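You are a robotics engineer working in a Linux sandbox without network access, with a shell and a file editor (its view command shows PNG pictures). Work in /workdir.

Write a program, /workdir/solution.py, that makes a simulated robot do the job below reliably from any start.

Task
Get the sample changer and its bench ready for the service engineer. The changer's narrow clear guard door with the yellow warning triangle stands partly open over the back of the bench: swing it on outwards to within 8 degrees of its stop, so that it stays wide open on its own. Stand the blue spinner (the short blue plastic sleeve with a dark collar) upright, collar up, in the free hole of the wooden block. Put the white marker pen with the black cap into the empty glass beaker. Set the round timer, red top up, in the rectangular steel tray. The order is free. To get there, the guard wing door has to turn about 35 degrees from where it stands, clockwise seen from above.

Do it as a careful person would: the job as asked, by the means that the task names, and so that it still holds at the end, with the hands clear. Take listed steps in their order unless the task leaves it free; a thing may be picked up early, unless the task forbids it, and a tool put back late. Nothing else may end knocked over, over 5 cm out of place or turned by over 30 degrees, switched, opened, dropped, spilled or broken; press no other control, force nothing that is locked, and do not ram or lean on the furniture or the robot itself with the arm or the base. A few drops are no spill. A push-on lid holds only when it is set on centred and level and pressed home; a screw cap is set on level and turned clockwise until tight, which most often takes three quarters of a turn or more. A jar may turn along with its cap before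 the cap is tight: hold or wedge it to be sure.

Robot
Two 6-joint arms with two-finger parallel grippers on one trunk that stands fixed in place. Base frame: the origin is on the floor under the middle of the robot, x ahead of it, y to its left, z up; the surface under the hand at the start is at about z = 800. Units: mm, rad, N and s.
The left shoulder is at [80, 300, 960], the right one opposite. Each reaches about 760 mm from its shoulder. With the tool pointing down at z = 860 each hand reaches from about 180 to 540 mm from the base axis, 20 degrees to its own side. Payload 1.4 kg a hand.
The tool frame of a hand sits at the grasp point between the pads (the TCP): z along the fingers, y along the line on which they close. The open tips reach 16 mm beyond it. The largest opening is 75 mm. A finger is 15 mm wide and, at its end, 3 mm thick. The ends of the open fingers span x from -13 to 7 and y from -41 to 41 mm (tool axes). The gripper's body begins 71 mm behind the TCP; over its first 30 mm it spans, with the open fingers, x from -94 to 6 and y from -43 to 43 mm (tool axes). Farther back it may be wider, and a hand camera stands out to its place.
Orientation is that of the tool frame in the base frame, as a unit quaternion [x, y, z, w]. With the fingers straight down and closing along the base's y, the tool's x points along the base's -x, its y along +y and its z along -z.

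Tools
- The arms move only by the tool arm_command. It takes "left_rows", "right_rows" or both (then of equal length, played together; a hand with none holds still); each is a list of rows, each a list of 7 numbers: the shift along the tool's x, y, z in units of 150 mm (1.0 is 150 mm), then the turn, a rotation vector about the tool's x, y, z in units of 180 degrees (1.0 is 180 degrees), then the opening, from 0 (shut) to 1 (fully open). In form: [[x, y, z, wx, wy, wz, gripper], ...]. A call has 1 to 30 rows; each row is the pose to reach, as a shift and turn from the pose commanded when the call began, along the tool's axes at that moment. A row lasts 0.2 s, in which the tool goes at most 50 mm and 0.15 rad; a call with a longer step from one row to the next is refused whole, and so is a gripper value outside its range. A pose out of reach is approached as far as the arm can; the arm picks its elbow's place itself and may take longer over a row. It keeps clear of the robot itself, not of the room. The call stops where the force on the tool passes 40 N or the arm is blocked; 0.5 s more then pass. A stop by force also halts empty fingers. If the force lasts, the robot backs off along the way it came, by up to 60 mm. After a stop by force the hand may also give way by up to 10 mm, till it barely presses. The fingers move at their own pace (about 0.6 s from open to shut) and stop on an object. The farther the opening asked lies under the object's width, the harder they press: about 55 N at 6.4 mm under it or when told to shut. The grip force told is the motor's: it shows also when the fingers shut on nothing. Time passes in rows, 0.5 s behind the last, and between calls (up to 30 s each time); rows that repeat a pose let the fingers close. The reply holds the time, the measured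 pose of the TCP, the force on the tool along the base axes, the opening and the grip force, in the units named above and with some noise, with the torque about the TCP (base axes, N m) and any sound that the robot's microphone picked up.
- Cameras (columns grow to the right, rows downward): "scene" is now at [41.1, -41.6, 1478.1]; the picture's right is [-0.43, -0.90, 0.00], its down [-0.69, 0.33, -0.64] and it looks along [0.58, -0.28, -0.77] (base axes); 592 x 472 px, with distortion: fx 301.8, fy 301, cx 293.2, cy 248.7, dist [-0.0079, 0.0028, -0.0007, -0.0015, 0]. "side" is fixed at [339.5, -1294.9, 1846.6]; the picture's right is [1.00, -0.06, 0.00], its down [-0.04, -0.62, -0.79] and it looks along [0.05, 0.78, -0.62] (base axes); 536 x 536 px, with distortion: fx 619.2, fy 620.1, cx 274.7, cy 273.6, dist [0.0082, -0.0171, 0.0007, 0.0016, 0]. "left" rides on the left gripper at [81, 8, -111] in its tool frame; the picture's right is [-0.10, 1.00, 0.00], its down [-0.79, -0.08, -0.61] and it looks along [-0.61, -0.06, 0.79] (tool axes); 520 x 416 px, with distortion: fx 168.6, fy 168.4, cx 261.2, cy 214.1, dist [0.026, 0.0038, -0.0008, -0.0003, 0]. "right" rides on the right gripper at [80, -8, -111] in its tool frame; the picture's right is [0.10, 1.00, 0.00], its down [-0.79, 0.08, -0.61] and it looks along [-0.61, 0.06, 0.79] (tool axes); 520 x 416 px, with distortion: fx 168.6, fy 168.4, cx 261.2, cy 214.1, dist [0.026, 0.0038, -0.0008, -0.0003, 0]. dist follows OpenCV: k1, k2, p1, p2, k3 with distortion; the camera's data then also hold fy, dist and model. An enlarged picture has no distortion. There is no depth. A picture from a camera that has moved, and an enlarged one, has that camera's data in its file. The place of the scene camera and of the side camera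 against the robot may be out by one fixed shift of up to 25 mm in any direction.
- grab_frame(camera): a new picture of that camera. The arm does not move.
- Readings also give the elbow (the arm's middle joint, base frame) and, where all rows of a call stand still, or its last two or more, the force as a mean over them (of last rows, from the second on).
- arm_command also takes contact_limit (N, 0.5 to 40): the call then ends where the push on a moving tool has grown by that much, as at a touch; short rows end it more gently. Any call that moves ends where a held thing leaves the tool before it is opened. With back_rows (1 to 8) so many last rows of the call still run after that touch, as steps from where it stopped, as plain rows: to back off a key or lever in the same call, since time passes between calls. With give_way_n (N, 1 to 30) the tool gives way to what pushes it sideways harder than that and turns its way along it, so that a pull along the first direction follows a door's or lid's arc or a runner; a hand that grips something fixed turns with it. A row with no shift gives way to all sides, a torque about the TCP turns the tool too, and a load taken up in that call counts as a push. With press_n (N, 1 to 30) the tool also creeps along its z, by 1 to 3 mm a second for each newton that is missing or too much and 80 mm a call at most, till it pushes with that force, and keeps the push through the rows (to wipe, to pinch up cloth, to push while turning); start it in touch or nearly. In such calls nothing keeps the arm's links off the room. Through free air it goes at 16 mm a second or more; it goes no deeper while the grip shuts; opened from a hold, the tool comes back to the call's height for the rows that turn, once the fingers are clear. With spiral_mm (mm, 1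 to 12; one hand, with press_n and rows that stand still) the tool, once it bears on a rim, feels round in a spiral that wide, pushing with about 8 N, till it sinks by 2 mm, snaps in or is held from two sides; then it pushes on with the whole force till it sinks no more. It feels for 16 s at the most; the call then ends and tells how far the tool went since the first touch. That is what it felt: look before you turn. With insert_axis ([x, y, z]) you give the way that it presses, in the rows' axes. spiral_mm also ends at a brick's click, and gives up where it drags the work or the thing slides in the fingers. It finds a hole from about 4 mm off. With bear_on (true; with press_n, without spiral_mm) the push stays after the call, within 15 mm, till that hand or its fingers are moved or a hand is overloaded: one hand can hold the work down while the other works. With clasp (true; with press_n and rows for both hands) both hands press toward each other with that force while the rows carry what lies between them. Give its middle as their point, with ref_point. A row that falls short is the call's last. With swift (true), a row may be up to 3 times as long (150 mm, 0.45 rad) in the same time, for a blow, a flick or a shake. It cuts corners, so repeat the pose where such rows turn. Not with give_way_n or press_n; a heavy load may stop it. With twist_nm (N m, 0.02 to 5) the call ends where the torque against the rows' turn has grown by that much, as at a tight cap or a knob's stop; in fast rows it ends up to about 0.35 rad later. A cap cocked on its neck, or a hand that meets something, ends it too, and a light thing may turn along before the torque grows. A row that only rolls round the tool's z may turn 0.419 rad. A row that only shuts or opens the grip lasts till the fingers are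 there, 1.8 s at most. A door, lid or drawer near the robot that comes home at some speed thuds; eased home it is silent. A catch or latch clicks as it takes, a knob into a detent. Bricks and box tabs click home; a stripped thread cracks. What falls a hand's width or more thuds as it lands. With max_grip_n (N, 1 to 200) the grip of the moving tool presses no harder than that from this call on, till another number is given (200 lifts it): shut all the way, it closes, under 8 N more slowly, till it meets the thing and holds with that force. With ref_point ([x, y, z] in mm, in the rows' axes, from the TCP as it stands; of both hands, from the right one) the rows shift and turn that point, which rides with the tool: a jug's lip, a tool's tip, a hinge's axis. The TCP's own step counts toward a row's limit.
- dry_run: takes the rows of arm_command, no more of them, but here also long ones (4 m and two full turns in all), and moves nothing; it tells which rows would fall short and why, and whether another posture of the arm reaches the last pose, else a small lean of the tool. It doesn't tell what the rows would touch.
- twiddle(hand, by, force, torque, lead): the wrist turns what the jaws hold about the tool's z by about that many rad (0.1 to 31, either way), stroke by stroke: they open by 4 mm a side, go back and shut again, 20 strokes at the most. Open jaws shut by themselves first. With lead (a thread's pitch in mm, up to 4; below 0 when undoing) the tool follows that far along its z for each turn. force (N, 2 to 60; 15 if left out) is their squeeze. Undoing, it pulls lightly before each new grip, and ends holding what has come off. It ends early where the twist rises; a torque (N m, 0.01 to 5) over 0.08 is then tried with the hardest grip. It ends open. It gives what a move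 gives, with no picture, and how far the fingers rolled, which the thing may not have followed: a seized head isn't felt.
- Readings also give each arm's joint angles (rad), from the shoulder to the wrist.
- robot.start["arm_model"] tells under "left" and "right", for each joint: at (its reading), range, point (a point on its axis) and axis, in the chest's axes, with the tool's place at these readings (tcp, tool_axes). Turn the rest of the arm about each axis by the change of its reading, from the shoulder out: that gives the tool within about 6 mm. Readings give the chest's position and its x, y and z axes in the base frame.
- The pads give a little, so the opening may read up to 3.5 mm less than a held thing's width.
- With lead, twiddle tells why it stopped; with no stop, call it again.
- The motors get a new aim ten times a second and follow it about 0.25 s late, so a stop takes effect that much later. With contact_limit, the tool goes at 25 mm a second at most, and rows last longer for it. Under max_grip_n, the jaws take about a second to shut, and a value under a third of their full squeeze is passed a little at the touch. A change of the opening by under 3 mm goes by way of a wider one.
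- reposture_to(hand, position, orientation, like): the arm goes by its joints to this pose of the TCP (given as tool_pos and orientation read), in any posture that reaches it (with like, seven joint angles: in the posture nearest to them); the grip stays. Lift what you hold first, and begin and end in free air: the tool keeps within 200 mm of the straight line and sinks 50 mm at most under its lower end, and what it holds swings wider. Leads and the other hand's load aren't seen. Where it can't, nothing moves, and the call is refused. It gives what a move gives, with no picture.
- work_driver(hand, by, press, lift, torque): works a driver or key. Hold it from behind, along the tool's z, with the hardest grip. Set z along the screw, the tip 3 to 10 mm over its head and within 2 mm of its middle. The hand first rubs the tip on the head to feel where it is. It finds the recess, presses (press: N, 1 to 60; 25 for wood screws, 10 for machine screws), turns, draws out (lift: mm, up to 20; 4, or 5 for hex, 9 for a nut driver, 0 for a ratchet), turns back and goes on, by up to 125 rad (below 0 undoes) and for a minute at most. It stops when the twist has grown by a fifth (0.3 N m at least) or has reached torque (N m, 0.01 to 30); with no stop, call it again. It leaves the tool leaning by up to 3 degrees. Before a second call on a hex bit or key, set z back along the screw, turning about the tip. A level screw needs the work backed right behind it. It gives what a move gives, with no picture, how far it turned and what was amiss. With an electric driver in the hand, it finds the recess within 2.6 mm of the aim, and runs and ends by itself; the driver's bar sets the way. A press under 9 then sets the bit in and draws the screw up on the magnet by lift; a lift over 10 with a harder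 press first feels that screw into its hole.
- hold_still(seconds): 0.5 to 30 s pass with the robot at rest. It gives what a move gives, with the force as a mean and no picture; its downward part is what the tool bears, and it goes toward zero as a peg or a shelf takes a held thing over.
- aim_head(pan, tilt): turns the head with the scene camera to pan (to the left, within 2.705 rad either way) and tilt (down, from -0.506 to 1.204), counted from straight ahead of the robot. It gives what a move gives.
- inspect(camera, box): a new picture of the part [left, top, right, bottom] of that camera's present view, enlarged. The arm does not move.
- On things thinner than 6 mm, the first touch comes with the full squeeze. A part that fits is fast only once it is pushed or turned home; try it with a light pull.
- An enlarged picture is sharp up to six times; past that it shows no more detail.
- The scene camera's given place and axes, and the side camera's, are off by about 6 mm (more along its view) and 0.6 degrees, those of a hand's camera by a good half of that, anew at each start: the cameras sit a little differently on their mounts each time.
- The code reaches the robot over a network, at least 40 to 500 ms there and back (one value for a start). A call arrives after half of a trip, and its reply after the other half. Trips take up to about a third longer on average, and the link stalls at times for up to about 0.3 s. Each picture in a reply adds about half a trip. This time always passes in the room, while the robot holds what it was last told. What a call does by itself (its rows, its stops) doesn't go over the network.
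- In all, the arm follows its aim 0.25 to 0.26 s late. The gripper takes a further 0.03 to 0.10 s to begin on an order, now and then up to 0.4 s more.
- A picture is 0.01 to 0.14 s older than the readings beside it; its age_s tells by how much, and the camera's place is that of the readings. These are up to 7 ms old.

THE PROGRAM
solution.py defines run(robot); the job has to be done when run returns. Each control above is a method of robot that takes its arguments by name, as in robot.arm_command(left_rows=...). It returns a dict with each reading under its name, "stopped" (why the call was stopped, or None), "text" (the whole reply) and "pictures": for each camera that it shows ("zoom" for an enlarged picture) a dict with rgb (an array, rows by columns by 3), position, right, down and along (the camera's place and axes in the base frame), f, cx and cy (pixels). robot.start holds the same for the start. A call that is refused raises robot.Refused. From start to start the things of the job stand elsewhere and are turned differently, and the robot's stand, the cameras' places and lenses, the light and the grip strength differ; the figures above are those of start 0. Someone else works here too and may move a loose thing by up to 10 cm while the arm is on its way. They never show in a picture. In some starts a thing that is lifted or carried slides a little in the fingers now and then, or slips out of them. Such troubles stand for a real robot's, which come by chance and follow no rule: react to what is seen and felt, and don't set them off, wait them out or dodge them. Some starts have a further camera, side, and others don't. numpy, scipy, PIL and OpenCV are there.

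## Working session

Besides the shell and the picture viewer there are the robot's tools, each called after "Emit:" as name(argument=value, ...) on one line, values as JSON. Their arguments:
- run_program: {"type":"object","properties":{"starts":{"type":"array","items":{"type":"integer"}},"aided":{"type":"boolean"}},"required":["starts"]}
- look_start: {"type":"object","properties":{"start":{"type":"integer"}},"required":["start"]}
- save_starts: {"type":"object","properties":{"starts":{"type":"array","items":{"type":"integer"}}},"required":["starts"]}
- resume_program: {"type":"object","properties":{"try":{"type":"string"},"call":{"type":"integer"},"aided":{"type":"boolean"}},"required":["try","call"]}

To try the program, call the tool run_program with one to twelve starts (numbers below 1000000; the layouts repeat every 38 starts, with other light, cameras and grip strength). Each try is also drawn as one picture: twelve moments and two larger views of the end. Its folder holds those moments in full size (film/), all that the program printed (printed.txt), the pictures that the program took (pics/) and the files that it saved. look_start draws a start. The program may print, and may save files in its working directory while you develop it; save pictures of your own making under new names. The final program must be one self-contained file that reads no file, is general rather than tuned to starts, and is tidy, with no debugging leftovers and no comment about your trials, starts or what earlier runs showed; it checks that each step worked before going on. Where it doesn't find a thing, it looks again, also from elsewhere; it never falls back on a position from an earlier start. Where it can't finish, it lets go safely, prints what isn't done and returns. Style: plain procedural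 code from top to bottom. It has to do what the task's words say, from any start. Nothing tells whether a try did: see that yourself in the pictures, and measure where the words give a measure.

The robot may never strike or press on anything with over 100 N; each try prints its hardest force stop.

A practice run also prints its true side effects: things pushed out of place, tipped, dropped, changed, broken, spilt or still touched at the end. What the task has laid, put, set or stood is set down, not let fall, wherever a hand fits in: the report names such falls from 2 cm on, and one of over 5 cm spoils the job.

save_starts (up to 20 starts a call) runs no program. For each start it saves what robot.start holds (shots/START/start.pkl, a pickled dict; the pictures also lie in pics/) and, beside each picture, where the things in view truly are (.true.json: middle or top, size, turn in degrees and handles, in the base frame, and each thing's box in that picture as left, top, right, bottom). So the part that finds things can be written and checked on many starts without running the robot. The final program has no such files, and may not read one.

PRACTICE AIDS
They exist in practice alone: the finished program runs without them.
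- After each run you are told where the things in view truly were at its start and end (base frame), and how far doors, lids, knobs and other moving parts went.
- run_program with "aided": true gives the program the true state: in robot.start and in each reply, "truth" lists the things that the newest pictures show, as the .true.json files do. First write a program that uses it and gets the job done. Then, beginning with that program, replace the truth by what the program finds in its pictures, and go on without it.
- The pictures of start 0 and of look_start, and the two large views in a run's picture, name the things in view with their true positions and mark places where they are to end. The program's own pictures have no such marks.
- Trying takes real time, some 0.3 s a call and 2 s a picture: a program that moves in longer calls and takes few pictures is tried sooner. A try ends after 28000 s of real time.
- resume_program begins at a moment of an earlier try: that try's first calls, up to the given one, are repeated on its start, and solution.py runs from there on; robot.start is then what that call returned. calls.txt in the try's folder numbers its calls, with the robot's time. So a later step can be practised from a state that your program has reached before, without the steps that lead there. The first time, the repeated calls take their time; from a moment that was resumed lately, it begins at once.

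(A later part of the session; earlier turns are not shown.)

```bash
cd /workdir && sed -n 1,520p solution.py
```

```text
"""Bench job: timer into the tray, spinner into the block, pen into the beaker, guard door wide open.

The head camera finds the things; the hand cameras steer every grasp and insertion.
Lengths are in mm and angles in rad, in the base frame unless a name says otherwise.
"""
import cv2
import numpy as np
from scipy.spatial.transform import Rotation

UP = np.array([0.0, 0.0, 1.0])
BENCH = 800.0
SIDE = {"left": 1, "right": -1}


# ---------------------------------------------------------------- geometry

def from_rotvec(v):
    return cv2.Rodrigues(np.asarray(v, float))[0]


def rot(axes, *angles):
    """Turns about the named axes, each axis as the turns before have left it."""
    R = np.eye(3)
    for axis, angle in zip(axes, angles):
        R = R @ from_rotvec([angle * (axis == name) for name in "XYZ"])
    return R


def to_rotvec(R):
    return Rotation.from_matrix(R).as_rotvec()


def norm(v):
    return float(np.linalg.norm(v))


def unit(v):
    return np.asarray(v, float) / max(norm(v), 1e-9)


def heading(angle):
    return np.array([np.cos(angle), np.sin(angle), 0.0])


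def azimuth(v):
    return float(np.arctan2(v[1], v[0]))


def wrap(angle):
    return (angle + np.pi) % (2 * np.pi) - np.pi


def circle(count):
    return np.arange(count) * 2 * np.pi / count


def turn_between(a, b):
    """The smallest rotation that takes direction a to direction b."""
    axis = np.cross(a, b)
    return from_rotvec(unit(axis) * np.arctan2(norm(axis), a @ b))


def lathe(*profile, n=36):
    """Points of a round body about z, from (radius, z) pairs."""
    a = circle(n)
    return np.vstack([np.c_[r * np.cos(a), r * np.sin(a), np.full(n, z)] for r, z in profile])


def lying(toward, rise=0.0):
    """Axes of a rod on the bench whose z runs toward an azimuth."""
    return rot("ZY", toward, np.pi / 2 - rise)


def relative(thing, p, R):
    """A thing's place and axes in the frame that has its origin at p and the axes R."""
    return dict(thing, p=R.T @ (thing["p"] - p), R=R.T @ thing["R"])


def absolute(thing, p, R):
    return dict(thing, p=p + R @ thing["p"], R=R @ thing["R"])


def point(thing, local):
    return thing["p"] + np.asarray(local, float) @ thing["R"].T


# ---------------------------------------------------------------- shapes of the things
# A shape is a list of (colour, points of a convex part of that colour), with a height and a radius added
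# where the part joins another at least as thick. A thing is a dict with its origin p and axes R.
# A rod's origin is its lower end, and its z runs up along it.

TIMER = [("red", lathe((30.5, 48), (30.5, 51), (28, 56)), 48, 30.5)]
SPINNER = [("blue", lathe((6.5, 0), (7.7, 1.2), (8.4, 3.5), (8.4, 50.2)), 50.2, 12.5)]
PEN = [("dark", lathe((7.3, 0), (8.3, 1), (8.3, 9)), 9, 8.3),
       ("dark", lathe((8.8, 86), (8.8, 132), (7.3, 135)), 86, 8.8)]
BEAKER = [("line", lathe((35, 94.5), n=72))]
BLOCK = [("wood", np.array([[sx * (115.5 - a), sy * (25.5 - b), z] for sx in (-1, 1) for sy in (-1, 1)
                            for a, b in ((4, 0), (0, 4)) for z in (0, 56.0)]))]
HOLE_AT, HOLE_DEPTH, HOLE_RADIUS = np.array([90.0, 0.0, 56.0]), 50.0, 9.5
HOLE = [("dark", HOLE_AT + lathe((HOLE_RADIUS, 0)))]
FINGERS = [("dark", np.array([[6.7, 38, 16], [-5, 36.8, 10], [-42, 40.2, -20], [7, 55.7, -45]]) * [1, s, 1])
           for s in (-1, 1)]
SPINNER_LENGTH, BEAKER_HEIGHT, TRAY_HEIGHT = 74.0, 95.0, 25.0
TRAY_HALF = np.array([100.0, 65.0])
# The door's origin is on the floor under its hinge, with x toward the free edge and y toward its back.
DOOR_SIGN = np.array([130.0, 12.0, 923.0])
DOOR_CORNER = np.array([222.0, 24.0, 1040.0])
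DOOR_EDGES = np.array([[[14, 5, 873], [222, 5, 873]], [[14, 5, 893], [202, 5, 893]], [[44, 24, 893], [178, 24, 893]],
                       [[203, 5, 893], [203, 5, 1050]], [[222, 24, 873], [222, 24, 1050]],
                       [[14, 5, 873], [14, 5, 1050]]])
CONTRAST = {"red": 0.05, "blue": 0.025, "wood": 0.02, "dark": 0.04, "line": 0.03, "yellow": 0.03}


# ---------------------------------------------------------------- pictures

def project(pic, points):
    d = np.asarray(points, float) - pic["position"]
    depth = np.maximum(d @ pic["along"], 1.0)
    x, y = d @ pic["right"] / depth, d @ pic["down"] / depth
    if "dist" in pic:
        k1, k2, p1, p2, k3 = pic["dist"]
        r = np.minimum(x * x + y * y, 6.0)
        s = 1 + r * (k1 + r * (k2 + r * k3))
        x, y = x * s + 2 * p1 * x * y + p2 * (r + 2 * x * x), y * s + p1 * (r + 2 * y * y) + 2 * p2 * x * y
    return np.stack([pic["cx"] + pic["f"] * x, pic["cy"] + pic.get("fy", pic["f"]) * y], -1)


def reframed(pic, p, R):
    """A picture with its camera given in the frame that has its origin at p and the axes R."""
    return dict(pic, position=R.T @ (pic["position"] - p), **{k: R.T @ pic[k] for k in ("right", "down", "along")})


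def in_view(pic, uv, border=2):
    h, w = pic["rgb"].shape[:2]
    return (uv[..., 0] > border) & (uv[..., 0] < w - 1 - border) & (uv[..., 1] > border) & (uv[..., 1] < h - 1 - border)


def sample(image, uv):
    uv = np.clip(uv, -9, 9999).astype(np.float32)
    flat = uv.reshape(-1, uv.shape[-2], 2)
    return cv2.remap(image, flat, None, cv2.INTER_LINEAR, borderMode=cv2.BORDER_REPLICATE).reshape(uv.shape[:-1])


def colour(pic, name):
    """How strongly each pixel shows a colour, with the picture's commonest grey taken as white."""
    maps = pic.setdefault("maps", {})
    if not maps:
        rgb = pic["rgb"].astype(np.float32) + 2
        some = rgb[::4, ::4].reshape(-1, 3)
        some = some[some[:, 1] >= 0.6 * np.percentile(some[:, 1], 90)]
        tint = np.log(some[:, [0, 2]] / some[:, [1]])
        white, cast = np.median(some, 0), np.zeros(2)
        for radius in (0.26, 0.18, 0.12, 0.07):
            grey = np.linalg.norm(tint - cast, axis=1) < radius
            if grey.any():
                white, cast = np.median(some[grey], 0), np.median(tint[grey], 0)
        r, g, b = cv2.split(cv2.GaussianBlur(rgb / white.astype(np.float32), (0, 0), 0.6))
        light = (r + g + b) / 3
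        maps.update(red=r - np.maximum(g, b), blue=b - r, wood=np.minimum(r - b, 2 * (g - b)),
                    yellow=np.minimum(r, g) - b, dark=1 - np.maximum(np.maximum(r, g), b), light=light,
                    line=1 - light / cv2.morphologyEx(light, cv2.MORPH_CLOSE, np.ones((9, 9), np.uint8)))
    return maps[name]


def colour_at(pic, name, thing, points):
    return float(np.median(sample(colour(pic, name), project(pic, point(thing, points)))))


def plan_view(pic, name, z, centre, half, step):
    """A colour map redrawn on the level plane at height z, with the places of its cells."""
    x, y = (np.arange(c - h, c + h + step, step) for c, h in zip(centre, np.broadcast_to(half, 2)))
    places = np.stack(np.broadcast_arrays(x[:, None], y[None, :], z), -1)
    uv = project(pic, places)
    image = colour(pic, name)
    pixels_a_cell = step * pic["f"] / norm(np.r_[centre[:2], z] - pic["position"])
    if pixels_a_cell > 1.5:
        image = cv2.GaussianBlur(image, (0, 0), 0.35 * pixels_a_cell)
    return sample(image, uv) * in_view(pic, uv), places


def blobs(pic, name, levels, z, centre, half, step=1.0, thinnest=7, gap=4):
    """Patches of a colour on a level plane, as (middle, azimuth, length, width), with narrow gaps bridged."""
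    view, places = plan_view(pic, name, z, centre, half, step)
    found = []
    for level in levels:
        mask = cv2.morphologyEx((view > level).astype(np.uint8), cv2.MORPH_CLOSE, np.ones((gap, gap), np.uint8))
        mask = cv2.morphologyEx(mask, cv2.MORPH_OPEN, cv2.getStructuringElement(cv2.MORPH_ELLIPSE, (thinnest,) * 2))
        count, labels, stats, _ = cv2.connectedComponentsWithStats(mask)
        for k in range(1, count):
            if stats[k, cv2.CC_STAT_AREA] > 30:
                points = places[labels == k]
                spread, axes = np.linalg.eigh(np.cov(points[:, :2].T))
                width, length = np.sqrt(12 * np.maximum(spread, 0))
                found.append((points.mean(0), azimuth(axes[:, 1]), length, width))
    return found


def silhouette(pic, points, count):
    """Points spread round the outline of a convex part, with its outward normals in the picture."""
    uv = project(pic, points)
    order = cv2.convexHull(uv.astype(np.float32), returnPoints=False)[:, 0]
    order = np.r_[order, order[0]]
    edges = np.diff(uv[order], axis=0)
    lengths = np.linalg.norm(edges, axis=1) + 1e-9
    run = np.r_[0, np.cumsum(lengths)]
    at = (np.arange(count) + 0.5) / count * run[-1]
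    k = np.searchsorted(run, at) - 1
    share = ((at - run[k]) / lengths[k])[:, None]
    return (points[order[k]] * (1 - share) + points[order[k + 1]] * share,
            edges[k][:, ::-1] * [1, -1] / lengths[k, None])


def near_side(pic, points, normals, centre, axis, radius):
    """Where two parts of a rod join, the edge that shows is the near half of the joint, not the far one."""
    eye = unit(np.cross(axis, np.cross(pic["position"] - centre, axis)))
    toward, aside = (points - centre) @ eye, (points - centre) @ np.cross(axis, eye)
    hidden = (np.abs((points - centre) @ axis) < 0.01) & (toward < 0)
    along = unit(project(pic, centre + axis) - project(pic, centre))
    return (points + np.outer(hidden * (np.sqrt(np.maximum(radius ** 2 - aside ** 2, 0)) - toward), eye),
            np.where(hidden[:, None], 2 * np.outer(normals @ along, along) - normals, normals))


def edge_offsets(pic, name, uv, normals, reach):
    """For each outline point: pixels along its normal to where the colour ends, and whether it does."""
    steps = np.arange(-reach - 1.5, reach + 1.51, 0.5)
    profile = sample(colour(pic, name), uv[:, None] + steps[:, None] * normals[:, None])
    fall = (profile[:, :-4] - profile[:, 4:]) / 2
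    steps = steps[2:-2]
    peak = (fall[:, 1:-1] >= fall[:, :-2]) & (fall[:, 1:-1] >= fall[:, 2:])
    k = np.argmax(fall[:, 1:-1] * peak / (1 + (steps[1:-1] / reach) ** 2), axis=1) + 1
    rows = np.arange(len(uv))
    a, b, c = fall[rows, k - 1], fall[rows, k], fall[rows, k + 1]
    offsets = steps[k] + np.clip(0.25 * (a - c) / np.minimum(a - 2 * b + c, -1e-6), -0.5, 0.5)
    return offsets, peak[rows, k - 1] & (b > CONTRAST[name]) & in_view(pic, uv + offsets[:, None] * normals)


def fit(pics, shape, guess, shift, turn, reach=8.0):
    """Move a shape from a guess until its outlines lie on the colour edges of the pictures.

    shift and turn tell how unsure the guess is along and about each axis. The result's
    "score" is the share of the outline in view that lies on an edge.
    """
    sigma = np.r_[np.broadcast_to(shift, 3), np.broadcast_to(turn, 3)] + 1e-6
    x = np.zeros(6)
    for stage in range(12):
        p, R = guess["p"] + x[:3], from_rotvec(x[3:]) @ guess["R"]
        normal, right, hits, seen = np.diag(sigma ** -2.0), -x / sigma ** 2, 0, 0
        for pic in pics:
            for name, points, *joint in shape:
                points = p + points @ R.T
                points = points[(points - pic["position"]) @ pic["along"] > 15]
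                if len(points) < 4:
                    continue
                scale = pic["f"] / np.median((points - pic["position"]) @ pic["along"])
                span = np.ceil(np.clip(reach * scale * 0.7 ** stage, 3, 60))
                points, normals = silhouette(pic, points, 120 if name == "wood" else 60)
                if joint:
                    points, normals = near_side(pic, points, normals, p + joint[0] * R[:, 2], R[:, 2], joint[1])
                uv = project(pic, points)
                offsets, good = edge_offsets(pic, name, uv, normals, span)
                slope = np.stack([((project(pic, points + 0.1 * e) - uv) * normals).sum(1) for e in np.eye(3)], 1) * 10
                slope = np.c_[slope, np.cross(points - p, slope)]
                width = max(0.6, span / 3 if stage < 9 else 0.0)
                weight = good / (1 + (offsets / width) ** 2) / (2.5 * width) ** 2
                normal += slope.T @ (slope * weight[:, None])
                right += slope.T @ (weight * offsets)
                hits += (good & (np.abs(offsets) < max(1.2, 0.5 * scale))).sum()
                seen += max(in_view(pic, uv).sum(), len(uv) // 2)
        x = x + np.linalg.solve(normal, right)
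    return {"p": guess["p"] + x[:3], "R": from_rotvec(x[3:]) @ guess["R"], "score": hits / max(seen, 1)}


def outline_matches(pic, name, z, centre, half, outlines, contrast, step=1.5):
    """Where flat outlines, each (points, normals), lie along edges on a level plane.

    Gives the best few as (score, place, which outline).
    """
    size = int(max(np.abs(points).max() for points, _ in outlines) / step) + 2
    view, places = plan_view(pic, name, z, centre, np.asarray(half) + size * step, step)
    gx, gy = np.gradient(cv2.GaussianBlur(view, (0, 0), 0.6))
    power = gx * gx + gy * gy + contrast ** 2
    fields = [cv2.GaussianBlur(f / power, (0, 0), 1.0) for f in (gx * gx - gy * gy, 2 * gx * gy)]
    scores = []
    for points, normals in outlines:
        cells = tuple(np.round(points / step).astype(int).T + size)
        total = 0
        for field, weights in zip(fields, (normals[:, 0] ** 2 - normals[:, 1] ** 2, 2 * normals.prod(1))):
            kernel = np.zeros((2 * size + 1, 2 * size + 1), np.float32)
            np.add.at(kernel, cells, weights / len(points))
            total = total + cv2.matchTemplate(field.astype(np.float32), kernel, cv2.TM_CCORR)
        scores.append(total)
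    best, which = np.max(scores, 0), np.argmax(scores, 0)
    found = []
    for _ in range(4):
        i, j = np.unravel_index(best.argmax(), best.shape)
        found.append((float(best[i, j]), places[i + size, j + size], int(which[i, j])))
        cv2.circle(best, (int(j), int(i)), int(15 / step), -1.0, -1)
    return found


# ---------------------------------------------------------------- finding the things
# Each finder searches half a width round a centre and gives the best thing or None.

def looseness(pic):
    """How unsure the place and turn of a thing on the bench are in this picture."""
    if pic["camera"] == "scene":
        return (30, 30, 0), (0, 0, 0.5)
    return (30, 30, 12), (0.04, 0.04, 0.5)


def best_of(things, least):
    things = [t for t in things if t["score"] >= least]
    return max(things, key=lambda t: t["score"]) if things else None


def on_bench(place):
    return np.array([place[0], place[1], BENCH])


def tipped_timer(pic, middle, toward, rise):
    """A timer that lies or leans toward an azimuth, placed so that the rim of its top shows round a place."""
    R = lying(toward, rise)
    guess = {"p": on_bench(middle) + 31 * UP - 52 * R[:, 2] * [1, 1, 0], "R": R}
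    rim, normals = silhouette(pic, point(guess, TIMER[0][1]), 12)
    rim = near_side(pic, rim, normals, point(guess, [0, 0, 48]), R[:, 2], 30.5)[0].mean(0)
    sight = middle - pic["position"]
    return dict(guess, p=guess["p"] + middle + sight * (rim[2] - middle[2]) / sight[2] - rim)


def timer_poses(pic, centre, half):
    """What each red patch may be the top of: a timer that stands, lies on its side or leans on something."""
    things = []
    for middle, _, length, _ in blobs(pic, "red", (0.3,), BENCH + 53, centre, half, thinnest=3):
        if 35 < length < 90:
            upright = fit([pic], TIMER, {"p": on_bench(middle), "R": np.eye(3)}, *looseness(pic))
            things.append(dict(upright, score=fit([pic], TIMER, upright, 8, 0)["score"]))
            if things[-1]["score"] < 0.85:
                things += [fit([pic], TIMER, tipped_timer(pic, middle, toward, 0), *looseness(pic))
                           for toward in circle(16)]
                guesses = [tipped_timer(pic, middle, toward, rise) for toward in circle(8) for rise in (0.45, 0.9)]
                leaning = [fit([pic], TIMER, guess, (20, 20, 8), 0.25) for guess in [upright, *guesses]]
                things += [dict(thing, score=thing["score"] - 0.2) for thing in leaning]
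    return things


def stands(thing):
    return thing["R"][2, 2] > 0.85


def find_timer(pic, centre, half):
    thing = best_of(timer_poses(pic, centre, half), 0.5)
    return thing if thing and stands(thing) else None


def find_tipped_timer(pic, centre, half):
    thing = best_of(timer_poses(pic, centre, half), 0.5)
    return thing if thing and not stands(thing) else None


def find_spinner(pic, centre, half):
    things = []
    for middle, angle, length, width in blobs(pic, "blue", (0.15, 0.22), BENCH + 11, centre, half):
        if 28 < length < 80 and 9 < width < 32:
            for toward in (angle, angle + np.pi):
                tip = on_bench(middle) + 8 * UP - 23 * heading(toward)
                thing = fit([pic], SPINNER, {"p": tip, "R": lying(toward, 0.09)}, *looseness(pic), reach=5)
                if along_rod(pic, "dark", thing, 12, [53, 56, 59, 62, 65]) > 0.45:
                    things.append(thing)
    return best_of(things, 0.45)


def along_rod(pic, name, rod, radius, stations, aside=0.0):
    """A colour along a rod, on the line of its skin that faces the camera, or a line beside that."""
    axis = rod["R"][:, 2]
    across = unit(np.cross(axis, pic["position"] - rod["p"]))
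    skin = rod["p"] + radius * np.cross(across, axis) + aside * across
    return float(np.median(sample(colour(pic, name), project(pic, skin + np.outer(stations, axis)))))


def find_pen(pic, centre, half):
    """The black cap, a white barrel with shaded sides, and the black plug at its other end."""
    things, barrel = [], np.arange(14, 82, 3)
    for middle, angle, length, width in blobs(pic, "dark", (0.45, 0.57, 0.68), BENCH + 9, centre, half, 1.0, 11):
        if 35 < length < 75 and 11 < width < 34:
            for toward in (angle, angle + np.pi):
                guesses = [{"p": on_bench(middle) + 9 * UP - s * heading(toward + a), "R": lying(toward + a)}
                           for s in range(98, 125, 3) for a in (-0.12, -0.06, 0, 0.06, 0.12)]
                guess = max(guesses, key=lambda g: sum(along_rod(pic, "dark", g, 7, [3, 6], a) for a in (-4, 0, 4)))
                thing = fit([pic], PEN, guess, *looseness(pic), reach=7)
                white = along_rod(pic, "light", thing, 8, barrel)
                shade = min(along_rod(pic, "light", thing, 0, barrel, a) for a in (-9, -7.5, 7.5, 9))
                if along_rod(pic, "dark", thing, 8, [3, 4.5, 6]) > 0.35 and white > 0.7 and shade < 0.75 * white:
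                    things.append(thing)
    return best_of(things, 0.4)


def find_block(pic, centre, half):
    things = []
    for middle, angle, length, width in blobs(pic, "wood", (0.1, 0.14), BENCH + 28, centre, half, 2.0, gap=19):
        if 170 < length < 330 and 40 < width < 130:
            guess = {"p": on_bench(middle), "R": rot("Z", angle)}
            thing = fit([pic], BLOCK, guess, (30, 30, 20), looseness(pic)[1], reach=16)
            ends = [dict(thing, R=thing["R"] @ rot("Z", a)) for a in (0, np.pi)]
            things.append(max(ends, key=lambda t: colour_at(pic, "wood", t, HOLE_AT + lathe((16, 0), n=16))
                              - colour_at(pic, "blue", t, HOLE_AT + lathe((5, 24), n=8))))
    return best_of(things, 0.45)


def find_block_by_hole(pic, block):
    """The block from close by, where not all of it may show: each dark round patch is tried as its free hole."""
    hole, guesses = point(block, HOLE_AT), [block]
    for middle, _, length, width in blobs(pic, "dark", (0.55, 0.7), hole[2], hole, 140):
        if width > 10 and length < 30 and colour_at(pic, "wood", {"p": middle, "R": np.eye(3)}, lathe((16, 0))) > 0.1:
            guesses += [dict(block, p=block["p"] + middle - hole + share * (pic["position"] - middle))
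                        for share in (-0.1, 0.03, 0.15)]
    things = [fit([pic], BLOCK + HOLE, guess, 20, (0.05, 0.05, 0.15), reach=12) for guess in guesses]
    return best_of([thing for thing in things if fit([pic], HOLE, thing, 0, 0)["score"] > 0.6], 0.5)


def find_beaker(pic, centre, half):
    """The rim shows as a thin dark line. Its size tells a hand camera how far away it is."""
    ring, near = lathe((1, 0), n=120)[:, :2], pic["camera"] != "scene"
    radii = np.arange(28, 44, 1.5) if near else (32.5, 34, 35.5)
    things = []
    for score, place, k in outline_matches(pic, "line", BENCH + BEAKER_HEIGHT, centre, half,
                                           [(r * ring, ring) for r in radii], 0.015):
        place = place + near * (pic["position"] - place) * (1 - 34.2 / radii[k])
        thing = fit([pic], BEAKER, {"p": place - BEAKER_HEIGHT * UP, "R": np.eye(3)}, *looseness(pic), reach=4)
        rim = point(thing, lathe((33.2, 94.5), (34.2, 94.5), (35.2, 94.5), n=72))
        shown = np.mean(sample(colour(pic, "line"), project(pic, rim)).reshape(3, -1).max(0) > 0.15)
        astray = near * norm((thing["p"] - centre)[:2])
        things.append(dict(thing, score=(score + thing["score"] + shown) / 3 - 0.0005 * astray))
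    return best_of(things, 0.37 if near else 0.55)


def rectangle(half):
    """Points along the straight sides of a rounded rectangle, and their normals."""
    x, y = (np.arange(-h + 14, h - 14, 2.0) for h in half)
    points = [np.c_[x, np.full(len(x), s * half[1])] for s in (-1, 1)]
    points += [np.c_[np.full(len(y), s * half[0]), y] for s in (-1, 1)]
    return np.vstack(points), np.repeat([[0, 1], [1, 0]], [2 * len(x), 2 * len(y)], axis=0)


def rim_shown(pic, tray, axis, side):
    """The share of one side of the tray along which the picture has a strong edge."""
    points = np.full((12, 40, 3), TRAY_HEIGHT - 1)
    points[..., axis] = side * (TRAY_HALF[axis] + np.arange(-7, 5)[:, None])
    points[..., 1 - axis] = np.linspace(-0.8, 0.8, 40) * TRAY_HALF[1 - axis]
    light = sample(colour(pic, "light"), project(pic, point(tray, points)))
    return float(np.minimum(np.abs(light[3:] - light[:-3]) / 0.15, 1).mean(1).max())


def find_tray(pic, centre, half):
    """The rim gives the rough place; rim and floor together tell the one outline from the other.

    From a hand camera one side is hidden by the hand.
    """
    rim, floor, z = rectangle(TRAY_HALF - 2), rectangle(TRAY_HALF - 6), BENCH + TRAY_HEIGHT - 1
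    angles, near = np.arange(0, np.pi, np.pi / 45), pic["camera"] != "scene"
    outlines = [[part @ rot("Z", a)[:2, :2].T for part in rim] for a in angles]
    things = []
    for _, place, k in outline_matches(pic, "light", z, centre, half, outlines, 0.03, 2.0):
        eye, both = pic["position"] - place, []
        turns = [rot("Z", angles[k] + a) for a in np.arange(-0.06, 0.07, 0.02)]
        for R in turns:
            top, top_normals, low, low_normals = (part @ R[:2, :2].T for part in rim + floor)
            both.append((np.r_[top, low + (eye[:2] - low) * 22 / (eye[2] + 22)], np.r_[top_normals, low_normals]))
        score, place, k = outline_matches(pic, "light", z, place, 36, both, 0.03, 2.0)[0]
        tray = {"p": on_bench(place), "R": turns[k]}
        sides = sorted(rim_shown(pic, tray, axis, side) for axis in (0, 1) for side in (-1, 1))
        things.append(dict(tray, score=(score + sum(sides[near:near + 2])) / 3))
    return best_of(things, 0.5 if near else 0.55)


def door_about(pic, local, place, slack):
    """The door whose frame best lies on the picture's edges, with one point of it near a given place."""
    light, things = colour(pic, "light"), []
    edges = np.linspace(DOOR_EDGES[:, 0], DOOR_EDGES[:, 1], 30, axis=1) - local
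    shifts = np.array([[x, y, 0] for x in np.arange(-slack, slack + 1, 1.5) for y in np.arange(-slack, slack + 1, 1.5)])
    for angle in np.radians(np.arange(-172, -98, 1.0)):
        R = rot("Z", angle)
        uv = project(pic, place + shifts[:, None, None] + edges @ R.T)
        across = (uv[:, :, -1:] - uv[:, :, :1])[..., ::-1] * [1, -1]
        across /= np.linalg.norm(across, axis=-1, keepdims=True)
        scores = np.minimum(np.abs(sample(light, uv + across) - sample(light, uv - across)) / 0.06, 1).mean((1, 2))
        things.append({"p": place + shifts[scores.argmax()] - R @ local, "R": R, "score": scores.max()})
    return best_of(things, 0.0)


def find_door(pic, centre, half):
    return best_of([door_about(pic, DOOR_SIGN, middle, 4.5)
                    for middle, _, length, width in blobs(pic, "yellow", (0.12,), DOOR_SIGN[2], centre, half)
                    if 20 < length < 55 and 9 < width < 36], 0.5)


def spinner_in_block(pic, block):
    """Whether a collar with its pale top stands on the block over the hole, with no blue sleeve showing under it."""
    seated = {"p": point(block, HOLE_AT) - HOLE_DEPTH * UP, "R": np.eye(3)}
    top = lathe((7, SPINNER_LENGTH), n=12)
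    return (colour_at(pic, "wood", seated, top) < 0.5 * colour_at(pic, "wood", block, HOLE_AT + lathe((19, 0), n=24))
            and colour_at(pic, "dark", seated, top) < 0.45
            and along_rod(pic, "dark", seated, 12, range(52, 67)) > 0.45
            and along_rod(pic, "blue", seated, 12, range(50, 57)) < 0.1)


def pen_in_beaker(pic, beaker):
    """Whether a pen stands on the beaker's bottom and leans on its rim, cap up."""
    def darkness(pen, points):
        return sample(colour(pic, "dark"), project(pic, point(pen, points))).mean()

    cap, barrel = lathe((4, 92), (4, 110), (4, 128), n=6), lathe((3, 60), (3, 72), n=4)
    guesses = [{"p": beaker["p"] + foot, "R": turn_between(UP, unit(rim - foot))}
               for rim in lathe((24, BEAKER_HEIGHT), n=30) for foot in [*lathe((22, 7), n=10), *lathe((10, 7), n=5)]]
    guesses.sort(key=lambda pen: darkness(pen, barrel) - darkness(pen, cap) - 0.5 * darkness(pen, PEN[0][1]))
    pens = [fit([pic], PEN, guess, (8, 8, 4), 0.1) for guess in guesses[:36:3]]
    return best_of([pen for pen in pens if darkness(pen, cap) > 0.5
                    and norm((pen["p"] - beaker["p"])[:2]) < 33], 0.4) is not None


# ---------------------------------------------------------------- the arms
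```

```bash
cd /workdir && sed -n 520,950p solution.py
```

```text
# ---------------------------------------------------------------- the arms

WRIST = np.array([-44.0, 0.0, -166.6])
UPPER_ARM, FOREARM, WRIST_LINK, ELBOW_SET = 264.0, 252.2, 74.0, 0.24
LOW = np.array([-2.4, -1.53, 0.04, -1.53, -1.53, -2.05])
HIGH = np.array([2.4, 2.05, 3.05, 1.53, 1.53, 2.05])
DRAWN_IN = [-0.3, 1.7, 1.2, 0.0, 0.0]
OPEN = 75.0

state = {}
things = {}


class Trouble(Exception):
    """A step did not go as planned."""


def tool(toward, tilt=0.0):
    """Tool axes with the camera's side toward an azimuth and the fingers down, leaning to that side by tilt."""
    return rot("ZY", toward + np.pi, np.pi + tilt)


def shoulder(hand):
    return np.array([60.0, 300.0 * SIDE[hand], 960.0])


def joints(hand, p, R):
    """The joint angles for a tool pose, and how far they are from the nearest stop."""
    wrist = p + R @ WRIST - shoulder(hand)
    pan = azimuth(wrist)
    M = rot("Z", -pan) @ R
    pitch = np.arctan2(M[0, 2], M[2, 2]) % (2 * np.pi)
    out, up = norm(wrist[:2]) - 20 - WRIST_LINK * np.sin(pitch), wrist[2] - WRIST_LINK * np.cos(pitch)
    bend = np.arccos(np.clip((out ** 2 + up ** 2 - UPPER_ARM ** 2 - FOREARM ** 2) / (2 * UPPER_ARM * FOREARM), -1, 1))
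    lift = np.arctan2(out, up) - np.arctan2(FOREARM * np.sin(bend), UPPER_ARM + FOREARM * np.cos(bend))
    q = np.array([pan, lift, bend + ELBOW_SET, pitch - lift - bend - ELBOW_SET,
                  -np.arcsin(np.clip(M[1, 2], -1, 1)), np.arctan2(M[1, 0], M[1, 1])])
    return q, min((q - LOW).min(), (HIGH - q).min(), bend - 0.25)


def chain(hand, q):
    """The tool pose for joint angles."""
    links = np.array([20, UPPER_ARM, FOREARM, WRIST_LINK])
    slopes = np.array([np.pi / 2, q[1], q[1] + q[2] - ELBOW_SET, sum(q[1:4])])
    R = rot("ZYXZ", q[0], slopes[3], q[4], q[5])
    return shoulder(hand) + links @ np.sin(slopes) * heading(q[0]) + links @ np.cos(slopes) * UP - R @ WRIST, R


def pose(hand):
    now = state["now"]
    return np.array(now[hand + "_tool_pos"], float), Rotation.from_quat(now[hand + "_orientation"]).as_matrix()


def attempt(label, step, *args):
    """Run a step and tell whether it went through."""
    try:
        step(*args)
    except (Trouble, state["robot"].Refused) as trouble:
        print(f"{label}: {trouble}")
        return False
    return True


def holding(hand):
    return hand in state["held"] and state["now"][hand + "_opening"] > 8


def rows(hand, path):
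    """Rows from the measured pose, so that each move also makes up for what the soft joints left undone."""
    (p0, R0), turn, found = pose(hand), np.zeros(3), []
    for p, R in path:
        short = to_rotvec(R0.T @ R)
        turn = min(short, short - 2 * np.pi * unit(short), key=lambda way: norm(way - turn))
        found.append([*(R0.T @ (p - p0) / 150), *(turn / np.pi), state["grip"][hand] / OPEN])
    return {hand + "_rows": found}


def in_reach(hand, path):
    some = [path[i] for i in np.unique(np.linspace(len(path) - 1, 0, 20).astype(int))]
    try:
        return "fall short" not in state["robot"].dry_run(**rows(hand, some))["text"]
    except state["robot"].Refused:
        return False


def follow(hand, path, **options):
    """Move through a list of poses. With a contact limit, tells whether a touch ended the move."""
    for first in range(0, len(path), 25):
        part, held = line(pose(hand), path[first], 40.0, 0.14) + path[first + 1:first + 25], holding(hand)
        state["now"] = state["robot"].arm_command(**rows(hand, part), **options)
        if held and not holding(hand):
            raise Trouble("it slipped from the fingers")
        if state["now"]["stopped"] and "contact_limit" in options:
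            return True
        if state["now"]["stopped"]:
            raise Trouble(state["now"]["stopped"])
        if "out of reach" in state["now"]["text"] and norm(pose(hand)[0] - part[-1][0]) > 20:
            raise Trouble("the arm fell short")
    return False


def line(start, end, step=25.0, turn_step=0.09):
    (p0, R0), (p1, R1) = start, end
    turn = to_rotvec(R0.T @ R1)
    count = int(max(1, np.ceil(norm(p1 - p0) / step), np.ceil(norm(turn) / turn_step)))
    return [(p0 + share * (p1 - p0), R0 @ from_rotvec(share * turn)) for share in np.arange(1, count + 1) / count]


def swing(hand, q0, q1):
    """Poses along an even turn of all joints."""
    trial = [chain(hand, q) for q in np.linspace(q0, q1, 11)]
    count = 10 * max(max(norm(b[0] - a[0]) / 30, norm(b[1] - a[1]) / 0.13) for a, b in zip(trial, trial[1:]))
    return [chain(hand, q) for q in np.linspace(q0, q1, int(count) + 2)[1:]]


def glide(hand, p, R, step=25.0, **options):
    return follow(hand, line(pose(hand), (p, R), step), **options)


def settle(hand, p, R, within=1.5, step=15.0):
    """Go to a pose in free air, correcting until the readings are there."""
    for _ in range(6):
        glide(hand, p, R, step)
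        at, axes = pose(hand)
        if norm(state["now"][hand + "_ft_force"]) > 24 or at[2] - p[2] > 27:
            raise Trouble("the hand met something")
        if norm((at - p) * [1, 1, 0.6]) < within and norm(to_rotvec(axes.T @ R)) < 0.01 * (1 + within):
            break


def nudge(hand, shift, step=15.0):
    p, R = pose(hand)
    settle(hand, p + shift, R, 6.0, step)


def set_grip(hand, opening):
    state["grip"][hand] = opening
    follow(hand, [pose(hand)] * 4, **({"max_grip_n": 200} if opening else {}))


# ---------------------------------------------------------------- choosing grasps and ways

# Upright obstacles in each thing's level frame: middle x, y, half length, half width, rounding, height.
# The row stands for the racks and the gauge that flank the block.
OUTLINES = {
    "timer": [(0, 0, 0, 0, 32, 58)],
    "tipped timer": [(28, 0, 28, 31, 0, 62)],
    "spinner": [(37, 0, 27, 0, 13, 26)],
    "pen": [(67, 0, 59, 0, 10, 20)],
    "beaker": [(0, 0, 0, 0, 39, 96)],
    "filled beaker": [(0, 0, 0, 0, 55, 140)],
    "tray": [(0, 62, 97, 0, 4, 26), (0, -62, 97, 0, 4, 26), (97, 0, 0, 62, 4, 26), (-97, 0, 0, 62, 4, 26)],
    "block": [(0, 0, 116, 26, 0, 57), (-22, 0, 68, 0, 13, 81)],
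    "filled block": [(90, 0, 0, 0, 13, 81)],
    "row": [(-280, -15, 122, 26, 0, 71), (-280, -15, 100, 0, 8, 190), (210, 10, 0, 0, 37, 30),
            (210, 10, 0, 0, 20, 133), (405, 40, 93, 49, 0, 68), (0, 210, 300, 70, 0, 45)],
}
OWN_BODY = [(0, 0, 1, 0, 155, 380, 10, 875), (60, 300, 1, 0, 0, 0, 55, 1000), (60, -300, 1, 0, 0, 0, 55, 1000)]
RODS = ("spinner", "pen", "tipped timer")
# Spheres that cover each carried thing: height along its axis, radius.
BULK = {"timer": [(28, 36)], "tipped timer": [(28, 38)], "spinner": [(8, 9), (30, 10), (60, 13)],
        "pen": [(s, 10) for s in range(8, 135, 20)]}
# Where the tool may grip: how far along the thing's axis, and how far above that point. The first is the best.
GRIPS = {"timer": [(53.0, -31.0), (53.0, -4.0)], "tipped timer": [(20.0, 0.0), (26.0, 14.0)],
         "spinner": [(68.0, 7.0), (30.0, 10.0)], "pen": [(118.0, 10.0), (67.0, 10.0)]}
WIDTHS = {"timer": (54, 67), "tipped timer": (54, 67), "spinner": (12, 29), "pen": (11, 24)}
GRIP_OPENING = {"timer": OPEN, "tipped timer": OPEN, "spinner": 44.0, "pen": 38.0}
LOOSE_OPENING = {"timer": OPEN, "tipped timer": OPEN, "spinner": 38.0, "pen": 36.0}
WAY_IN = {"timer": 60.0, "tipped timer": 50.0, "spinner": 90.0, "pen": 120.0}
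# A rod can be stood up only when the camera looks down it to its lower end and the fingers lean that way.
ROD_TILT, LEAN = 0.52, 0.24
# A grasp is the hand's turn against the thing, its tilt, its lean to one side, and which of the grips it takes.
FINAL_GRASPS = {"timer": [(turn, tilt, 0.0, grip) for turn in circle(24) for tilt in (0.0, -0.3) for grip in (0, 1)],
                "tipped timer": [(0.0, 0.65, 0.0, grip) for grip in (0, 1)],
                "spinner": [(0.0, ROD_TILT, 0.0, 0)], "pen": [(0.0, ROD_TILT, 0.0, 0)]}
SHIFT_GRASPS = {name: [(turn, tilt, lean, grip) for turn in (0.0, np.pi) for tilt in (0.0, -0.3, 0.3, -0.5)
                       for lean in (0.0, -0.3, 0.3) for grip in range(len(GRIPS[name]))] for name in RODS}
SHIFT_GRASPS["timer"] = FINAL_GRASPS["timer"][::3]
HOMES = {"timer": "tray", "tipped timer": "tray", "spinner": "block", "pen": "beaker"}


def hand_spheres(opening):
    """Spheres (x, y, z, radius) in the tool frame that cover the fingers, the body and the camera."""
    fingers = [(x, side * (opening / 2 + thick), z, 0) for side in (-1, 1)
               for z, back, thick in ((16, -8, 3), (0, -25, 6), (-20, -45, 10), (-35, -57, 18), (-50, -70, 27),
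                                      (-68, -94, 27)) for x in np.linspace(back, 7, 5)]
    body = [(x, y, z, 0) for x in np.linspace(-94, 6, 5) for y in (-43, -15, 15, 43) for z in (-71, -101)]
    wrist = [(-44, 0, z, 33) for z in (-120, -150, -180, -210)]
    camera = [(x, 0, -135, 10) for x in (0, 20, 40, 60)] + [(88, 0, -128, 32)]
    return np.array(fingers + body + wrist + camera, float)


def thing_spheres(name, thing):
    return np.array([[*point(thing, [0, 0, s]), radius] for s, radius in BULK[name]])


def placed(spheres, p, R):
    return np.c_[p + spheres[:, :3] @ R.T, spheres[:, 3]]


def obstacles(*but):
    """Rows of middle x, y, cosine and sine of the turn, half length, half width, rounding and top."""
    found = list(OWN_BODY)
    for name, thing in things.items():
        if name in OUTLINES and name not in but:
            R = rot("Z", azimuth(thing["R"][:, 2 if name in RODS else 0]))
            found += [[*(thing["p"] + R @ [x, y, 0])[:2], *R[:2, 0], a, b, r, BENCH + height]
                      for x, y, a, b, r, height in OUTLINES[name]]
    return np.array(found)


def clearance(spheres, around):
    x, y, cos, sin, a, b, rounding, top = around.T
    dx, dy = spheres[:, :1] - x, spheres[:, 1:2] - y
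    beside = np.hypot(np.maximum(np.abs(dx * cos + dy * sin) - a, 0), np.maximum(np.abs(dy * cos - dx * sin) - b, 0))
    beside, above = beside - rounding, spheres[:, 2:3] - top
    gaps = np.hypot(np.maximum(beside, 0), np.maximum(above, 0)) + np.minimum(np.maximum(beside, above), 0)
    return float((gaps - spheres[:, 3:]).min())


def hover(hand, p, R):
    """The pose to look at a grasp from: above it, and leaning less where the wrist needs that."""
    poses = [(p + 90 * UP, R @ rot("Y", -back)) for back in (0.0, 0.3)]
    return max(poses, key=lambda at: min(joints(hand, *at)[1], 0.2))


def ease(hand, p, R, spheres, around, way_in):
    """How freely a hand comes down to a pose: 1 is roomy, below 0 it meets a thing or a joint's stop."""
    reach = (min(joints(hand, p + h * UP, R)[1] for h in (0, way_in)) - 0.06) / 0.2
    if reach < 0:
        return reach - 1
    room = (clearance(placed(spheres, p, R), around) - 3) / 22
    return min(reach, room, 1) * (1 + 0.04 * (min(reach, 3) + np.clip(room, 0, 2)))


def grasp_pose(name, thing, grasp):
    turn, tilt, lean, grip = grasp
    along, above = GRIPS[name][grip]
    toward = turn if name == "timer" else azimuth(-thing["R"][:, 2]) + turn
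    aside = from_rotvec(lean * heading(toward))
    return point(thing, [0, 0, along]) + above * aside @ UP, aside @ tool(toward, tilt)


def stand(held, foot, axis, R):
    """The tool pose, turned as little as may be from R, that stands a held thing at foot along axis."""
    R = turn_between(R @ held["R"][:, 2], axis) @ R
    return foot - R @ held["p"], R


def final_pose(name, held, toward):
    """The tool pose with the held thing in its place and the camera's side toward an azimuth."""
    if name == "timer":
        return stand(held, things["tray"]["p"] + 2 * UP, UP, tool(toward))
    R = tool(toward, ROD_TILT - np.pi / 2)
    if name == "spinner":
        return stand(held, point(things["block"], HOLE_AT) - HOLE_DEPTH * UP, UP, R)
    return stand(held, things[HOMES[name]]["p"] + 6 * UP + 12 * heading(toward), rot("ZY", toward, -LEAN)[:, 2], R)


def placings(name, hand, held):
    """The ways to bring a held thing to its place, best first, as (ease, azimuth of the camera's side)."""
    spheres, around = hand_spheres(LOOSE_OPENING[name]), obstacles(name)
    spheres = spheres[spheres[:, 2] < (20 if name == "timer" else -10)]
    return sorted(((ease(hand, *final_pose(name, held, toward), spheres, around, WAY_IN[name]), toward)
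                   for toward in circle(48)), reverse=True)


def plans(name):
    """Ways to go on with a thing, best first, as (ease, hand, grasp, spot).

    With no spot, the grasp serves to put the thing in its place. Else the thing is
    to be laid down at the spot first, where a grasp that serves is easier.
    """
    thing, around = things[name], obstacles(name)
    spheres = np.vstack([hand_spheres(GRIP_OPENING[name]), hand_spheres(np.mean(WIDTHS[name]))])
    placing = {(hand, tilt): placings(name, hand, relative(thing, *grasp_pose(name, thing, (0, tilt, 0, 0))))[0][0]
               for hand in SIDE for tilt in {grasp[1] for grasp in FINAL_GRASPS[name]}}

    def grasp_ease(where, hand, grasp):
        p, R = grasp_pose(name, where, grasp)
        score = ease(hand, p, R, spheres, around, 40.0)
        if score < 0 or joints(hand, *hover(hand, p, R))[1] < 0.08:
            return -1
        return score * (1 - 1.5 * abs(grasp[2])) * (1 - 1.3 * min(grasp[1], 0) ** 2) * (1 - (0.45 if "timer" in name else 0.15) * grasp[3])

    def direct(where, grasps):
        return [(min(grasp_ease(where, hand, grasp), placing[hand, grasp[1]]), hand, grasp, None)
                for hand in SIDE for grasp in grasps if placing[hand, grasp[1]] > 0]

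    found = direct(thing, FINAL_GRASPS[name])
    if max([plan[0] for plan in found], default=-1) < 0.45:
        holds = [(grasp_ease(thing, hand, grasp), hand, grasp) for hand in SIDE for grasp in SHIFT_GRASPS[name]]
        holds = sorted((hold for hold in holds if hold[0] > 0), reverse=True)[:12]
        for cost, spot in spots(name, thing):
            room = (clearance(thing_spheres(name, spot), around) - 10) / 22
            then = max([plan[0] for plan in direct(spot, FINAL_GRASPS[name][::5])], default=-1) if room > 0 else -1
            found += [((0.55 - cost) * first * min(room, then, grasp_ease(spot, hand, grasp)), hand, grasp, spot)
                      for first, hand, grasp in holds if then > 0]
    return sorted((plan for plan in found if plan[0] > 0), key=lambda plan: -plan[0])


def spots(name, thing):
    """Poses on the bench that a thing might be laid down in, each with a small cost for the way there."""
    grip = point(thing, [0, 0, GRIPS[name][0][0]])
    for x in things["row"]["p"][0] - np.array([130, 170, 210, 250]):
        for y in grip[1] + np.array([0, -50, 50, -110, 110, -180, 180]):
            for angle in [0.0] if name == "timer" else wrap(circle(18)):
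                R = rot("Z", angle)
                spot = dict(thing, p=[x, y, grip[2]] + R @ (thing["p"] - grip), R=R @ thing["R"])
                if spot["p"][0] > things["row"]["p"][0] - 300:
                    yield 0.0005 * np.hypot(x - grip[0], y - grip[1]) + 0.03 * abs(angle), spot


def ways(hand, start, goal, spheres, around):
    """Ways between two poses, the lowest clear one first: straight up, across by the joints, straight down."""
    ends = []
    for p, R in (start, goal):
        raised = [(h, (p + h * UP, R), *joints(hand, p + h * UP, R)) for h in (0, 25, 50, 80, 120, 170)]
        ends.append([(h, at, q) for h, at, q, margin in raised if margin > 0.04 or h == 0])
    found = []
    for h0, a, q0 in ends[0]:
        for h1, b, q1 in ends[1]:
            swept = np.vstack([placed(spheres, *chain(hand, q)) for q in np.linspace(q0, q1, 20)])
            room = min(clearance(swept, around), (swept[:, 2] - swept[:, 3]).min() - BENCH + 3)
            if room > 0:
                found.append((min(room, 28) - 0.02 * (h0 + h1), (h0, a, q0), (h1, b, q1)))
    for room, (h0, a, q0), (h1, b, q1) in sorted(found, key=lambda way: -way[0])[:8]:
        yield [line(start, a) if h0 else [], swing(hand, q0, q1), line(b, goal) if h1 else []]


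def moving_spheres(hand):
    load = [thing_spheres(state["in hand"], state["held"][hand])] if holding(hand) else []
    return np.vstack([hand_spheres(state["now"][hand + "_opening"]), *load])


def travel(hand, p, R):
    for up, across, down in ways(hand, pose(hand), (p, R), moving_spheres(hand), obstacles()):
        if in_reach(hand, up + across + down):
            if up:
                settle(hand, *up[-1], 6.0, 25.0)
            follow(hand, across)
            follow(hand, down)
            return
    raise Trouble("no clear way")


def parked(hand):
    """The posture with the arm drawn in and turned aside, out of the head camera's sight of the bench."""
    return np.array([1.7 * SIDE[hand], *DRAWN_IN])


# ---------------------------------------------------------------- looking

FINDERS = {"block": find_block, "timer": find_timer, "tipped timer": find_tipped_timer, "tray": find_tray,
           "spinner": find_spinner, "pen": find_pen, "beaker": find_beaker}
MIDDLE = {"block": 28, "timer": 40, "tipped timer": 40, "tray": 12, "spinner": 37, "pen": 67, "beaker": 70}
VIEW_RADIUS = {"block": 190, "timer": 120, "tipped timer": 120, "tray": 200, "spinner": 110, "pen": 135, "beaker": 135}
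SHAPES = {"timer": TIMER, "tipped timer": TIMER, "spinner": SPINNER, "pen": PEN}
HEAD_AIM = (-0.15, 0.92)
SLIDE = 14.0


def middle_of(name, thing):
    return point(thing, [0, 0, MIDDLE[name]])


def corrected(pic, camera):
    """A picture with what has been learnt about its camera's true place."""
    shift = state["shift"][camera] if camera == "scene" else pose(camera)[1] @ state["shift"][camera]
    return dict(pic, position=np.array(pic["position"], float) + shift, camera=camera)


def grab(camera):
    return corrected(state["robot"].grab_frame(camera=camera)["pictures"][camera], camera)


def zoom(camera, place, radius):
    """An enlarged picture of what lies within a radius of a place."""
    view = state["view"][camera]
    if camera != "scene":
        p, R = pose(camera)
        place = R.T @ (place - p)
    place = place - state["shift"][camera]
    size = np.array(view["rgb"].shape[1::-1], float)
    depth = max((place - view["position"]) @ view["along"], 30)
    half = size * np.clip(radius * view["f"] / depth / size[0], 1 / 12, 0.49)
    centre = np.clip(project(view, place), half + 1, size - half - 1)
    box = [float(v) for v in (*(centre - half), *(centre + half))]
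    return corrected(state["robot"].inspect(camera=camera, box=box)["pictures"]["zoom"], camera)


def calibrate_hand_camera(hand):
    """The open fingers in the picture show how the camera sits on its mount."""
    view = state["view"][hand] = reframed(state["now"]["pictures"][hand], *pose(hand))
    fingers = fit([view], FINGERS, {"p": np.zeros(3), "R": np.eye(3)}, 5, 0, reach=7)
    state["shift"][hand] = -fingers["p"] * (fingers["score"] > 0.3 and state["now"][hand + "_opening"] > OPEN - 2)


def aim_head(pan, tilt):
    state["now"] = state["robot"].aim_head(pan=pan, tilt=tilt)
    state["view"]["scene"] = state["robot"].grab_frame(camera="scene")["pictures"]["scene"]
    return corrected(state["view"]["scene"], "scene")


def recentre(shift):
    """Move the head camera's assumed place, and with it all that it has seen."""
    state["shift"]["scene"] = state["shift"]["scene"] + shift
    for name, thing in things.items():
        things[name] = dict(thing, p=thing["p"] + shift)


def agree(hand, shift):
    """Note what it takes to make the head camera agree with an arm, whose readings have errors of their own."""
    recentre(shift)
    state["agreed"][hand] = state["shift"]["scene"]


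def suit(hand):
    """Recentre for the arm that works next; for one that is not known yet, halfway to the other."""
    known = state["agreed"]
    recentre((known.get(hand, sum(known.values()) / 2) - state["shift"]["scene"]) * [1, 1, 0])


def look_near(name, place, half=70):
    pic = zoom("scene", place, VIEW_RADIUS[name] + half - 70)
    thing = FINDERS[name](pic, place, half + MIDDLE[name] + 60 * (name == "block"))
    if thing and name == "block":
        thing["drop"] = thing["p"][2] - BENCH
        thing["p"] = on_bench(thing["p"])
        if thing["R"][:, 0] @ things.get("row", thing)["R"][:, 0] < 0:
            thing["R"] = thing["R"] @ rot("Z", np.pi)
```

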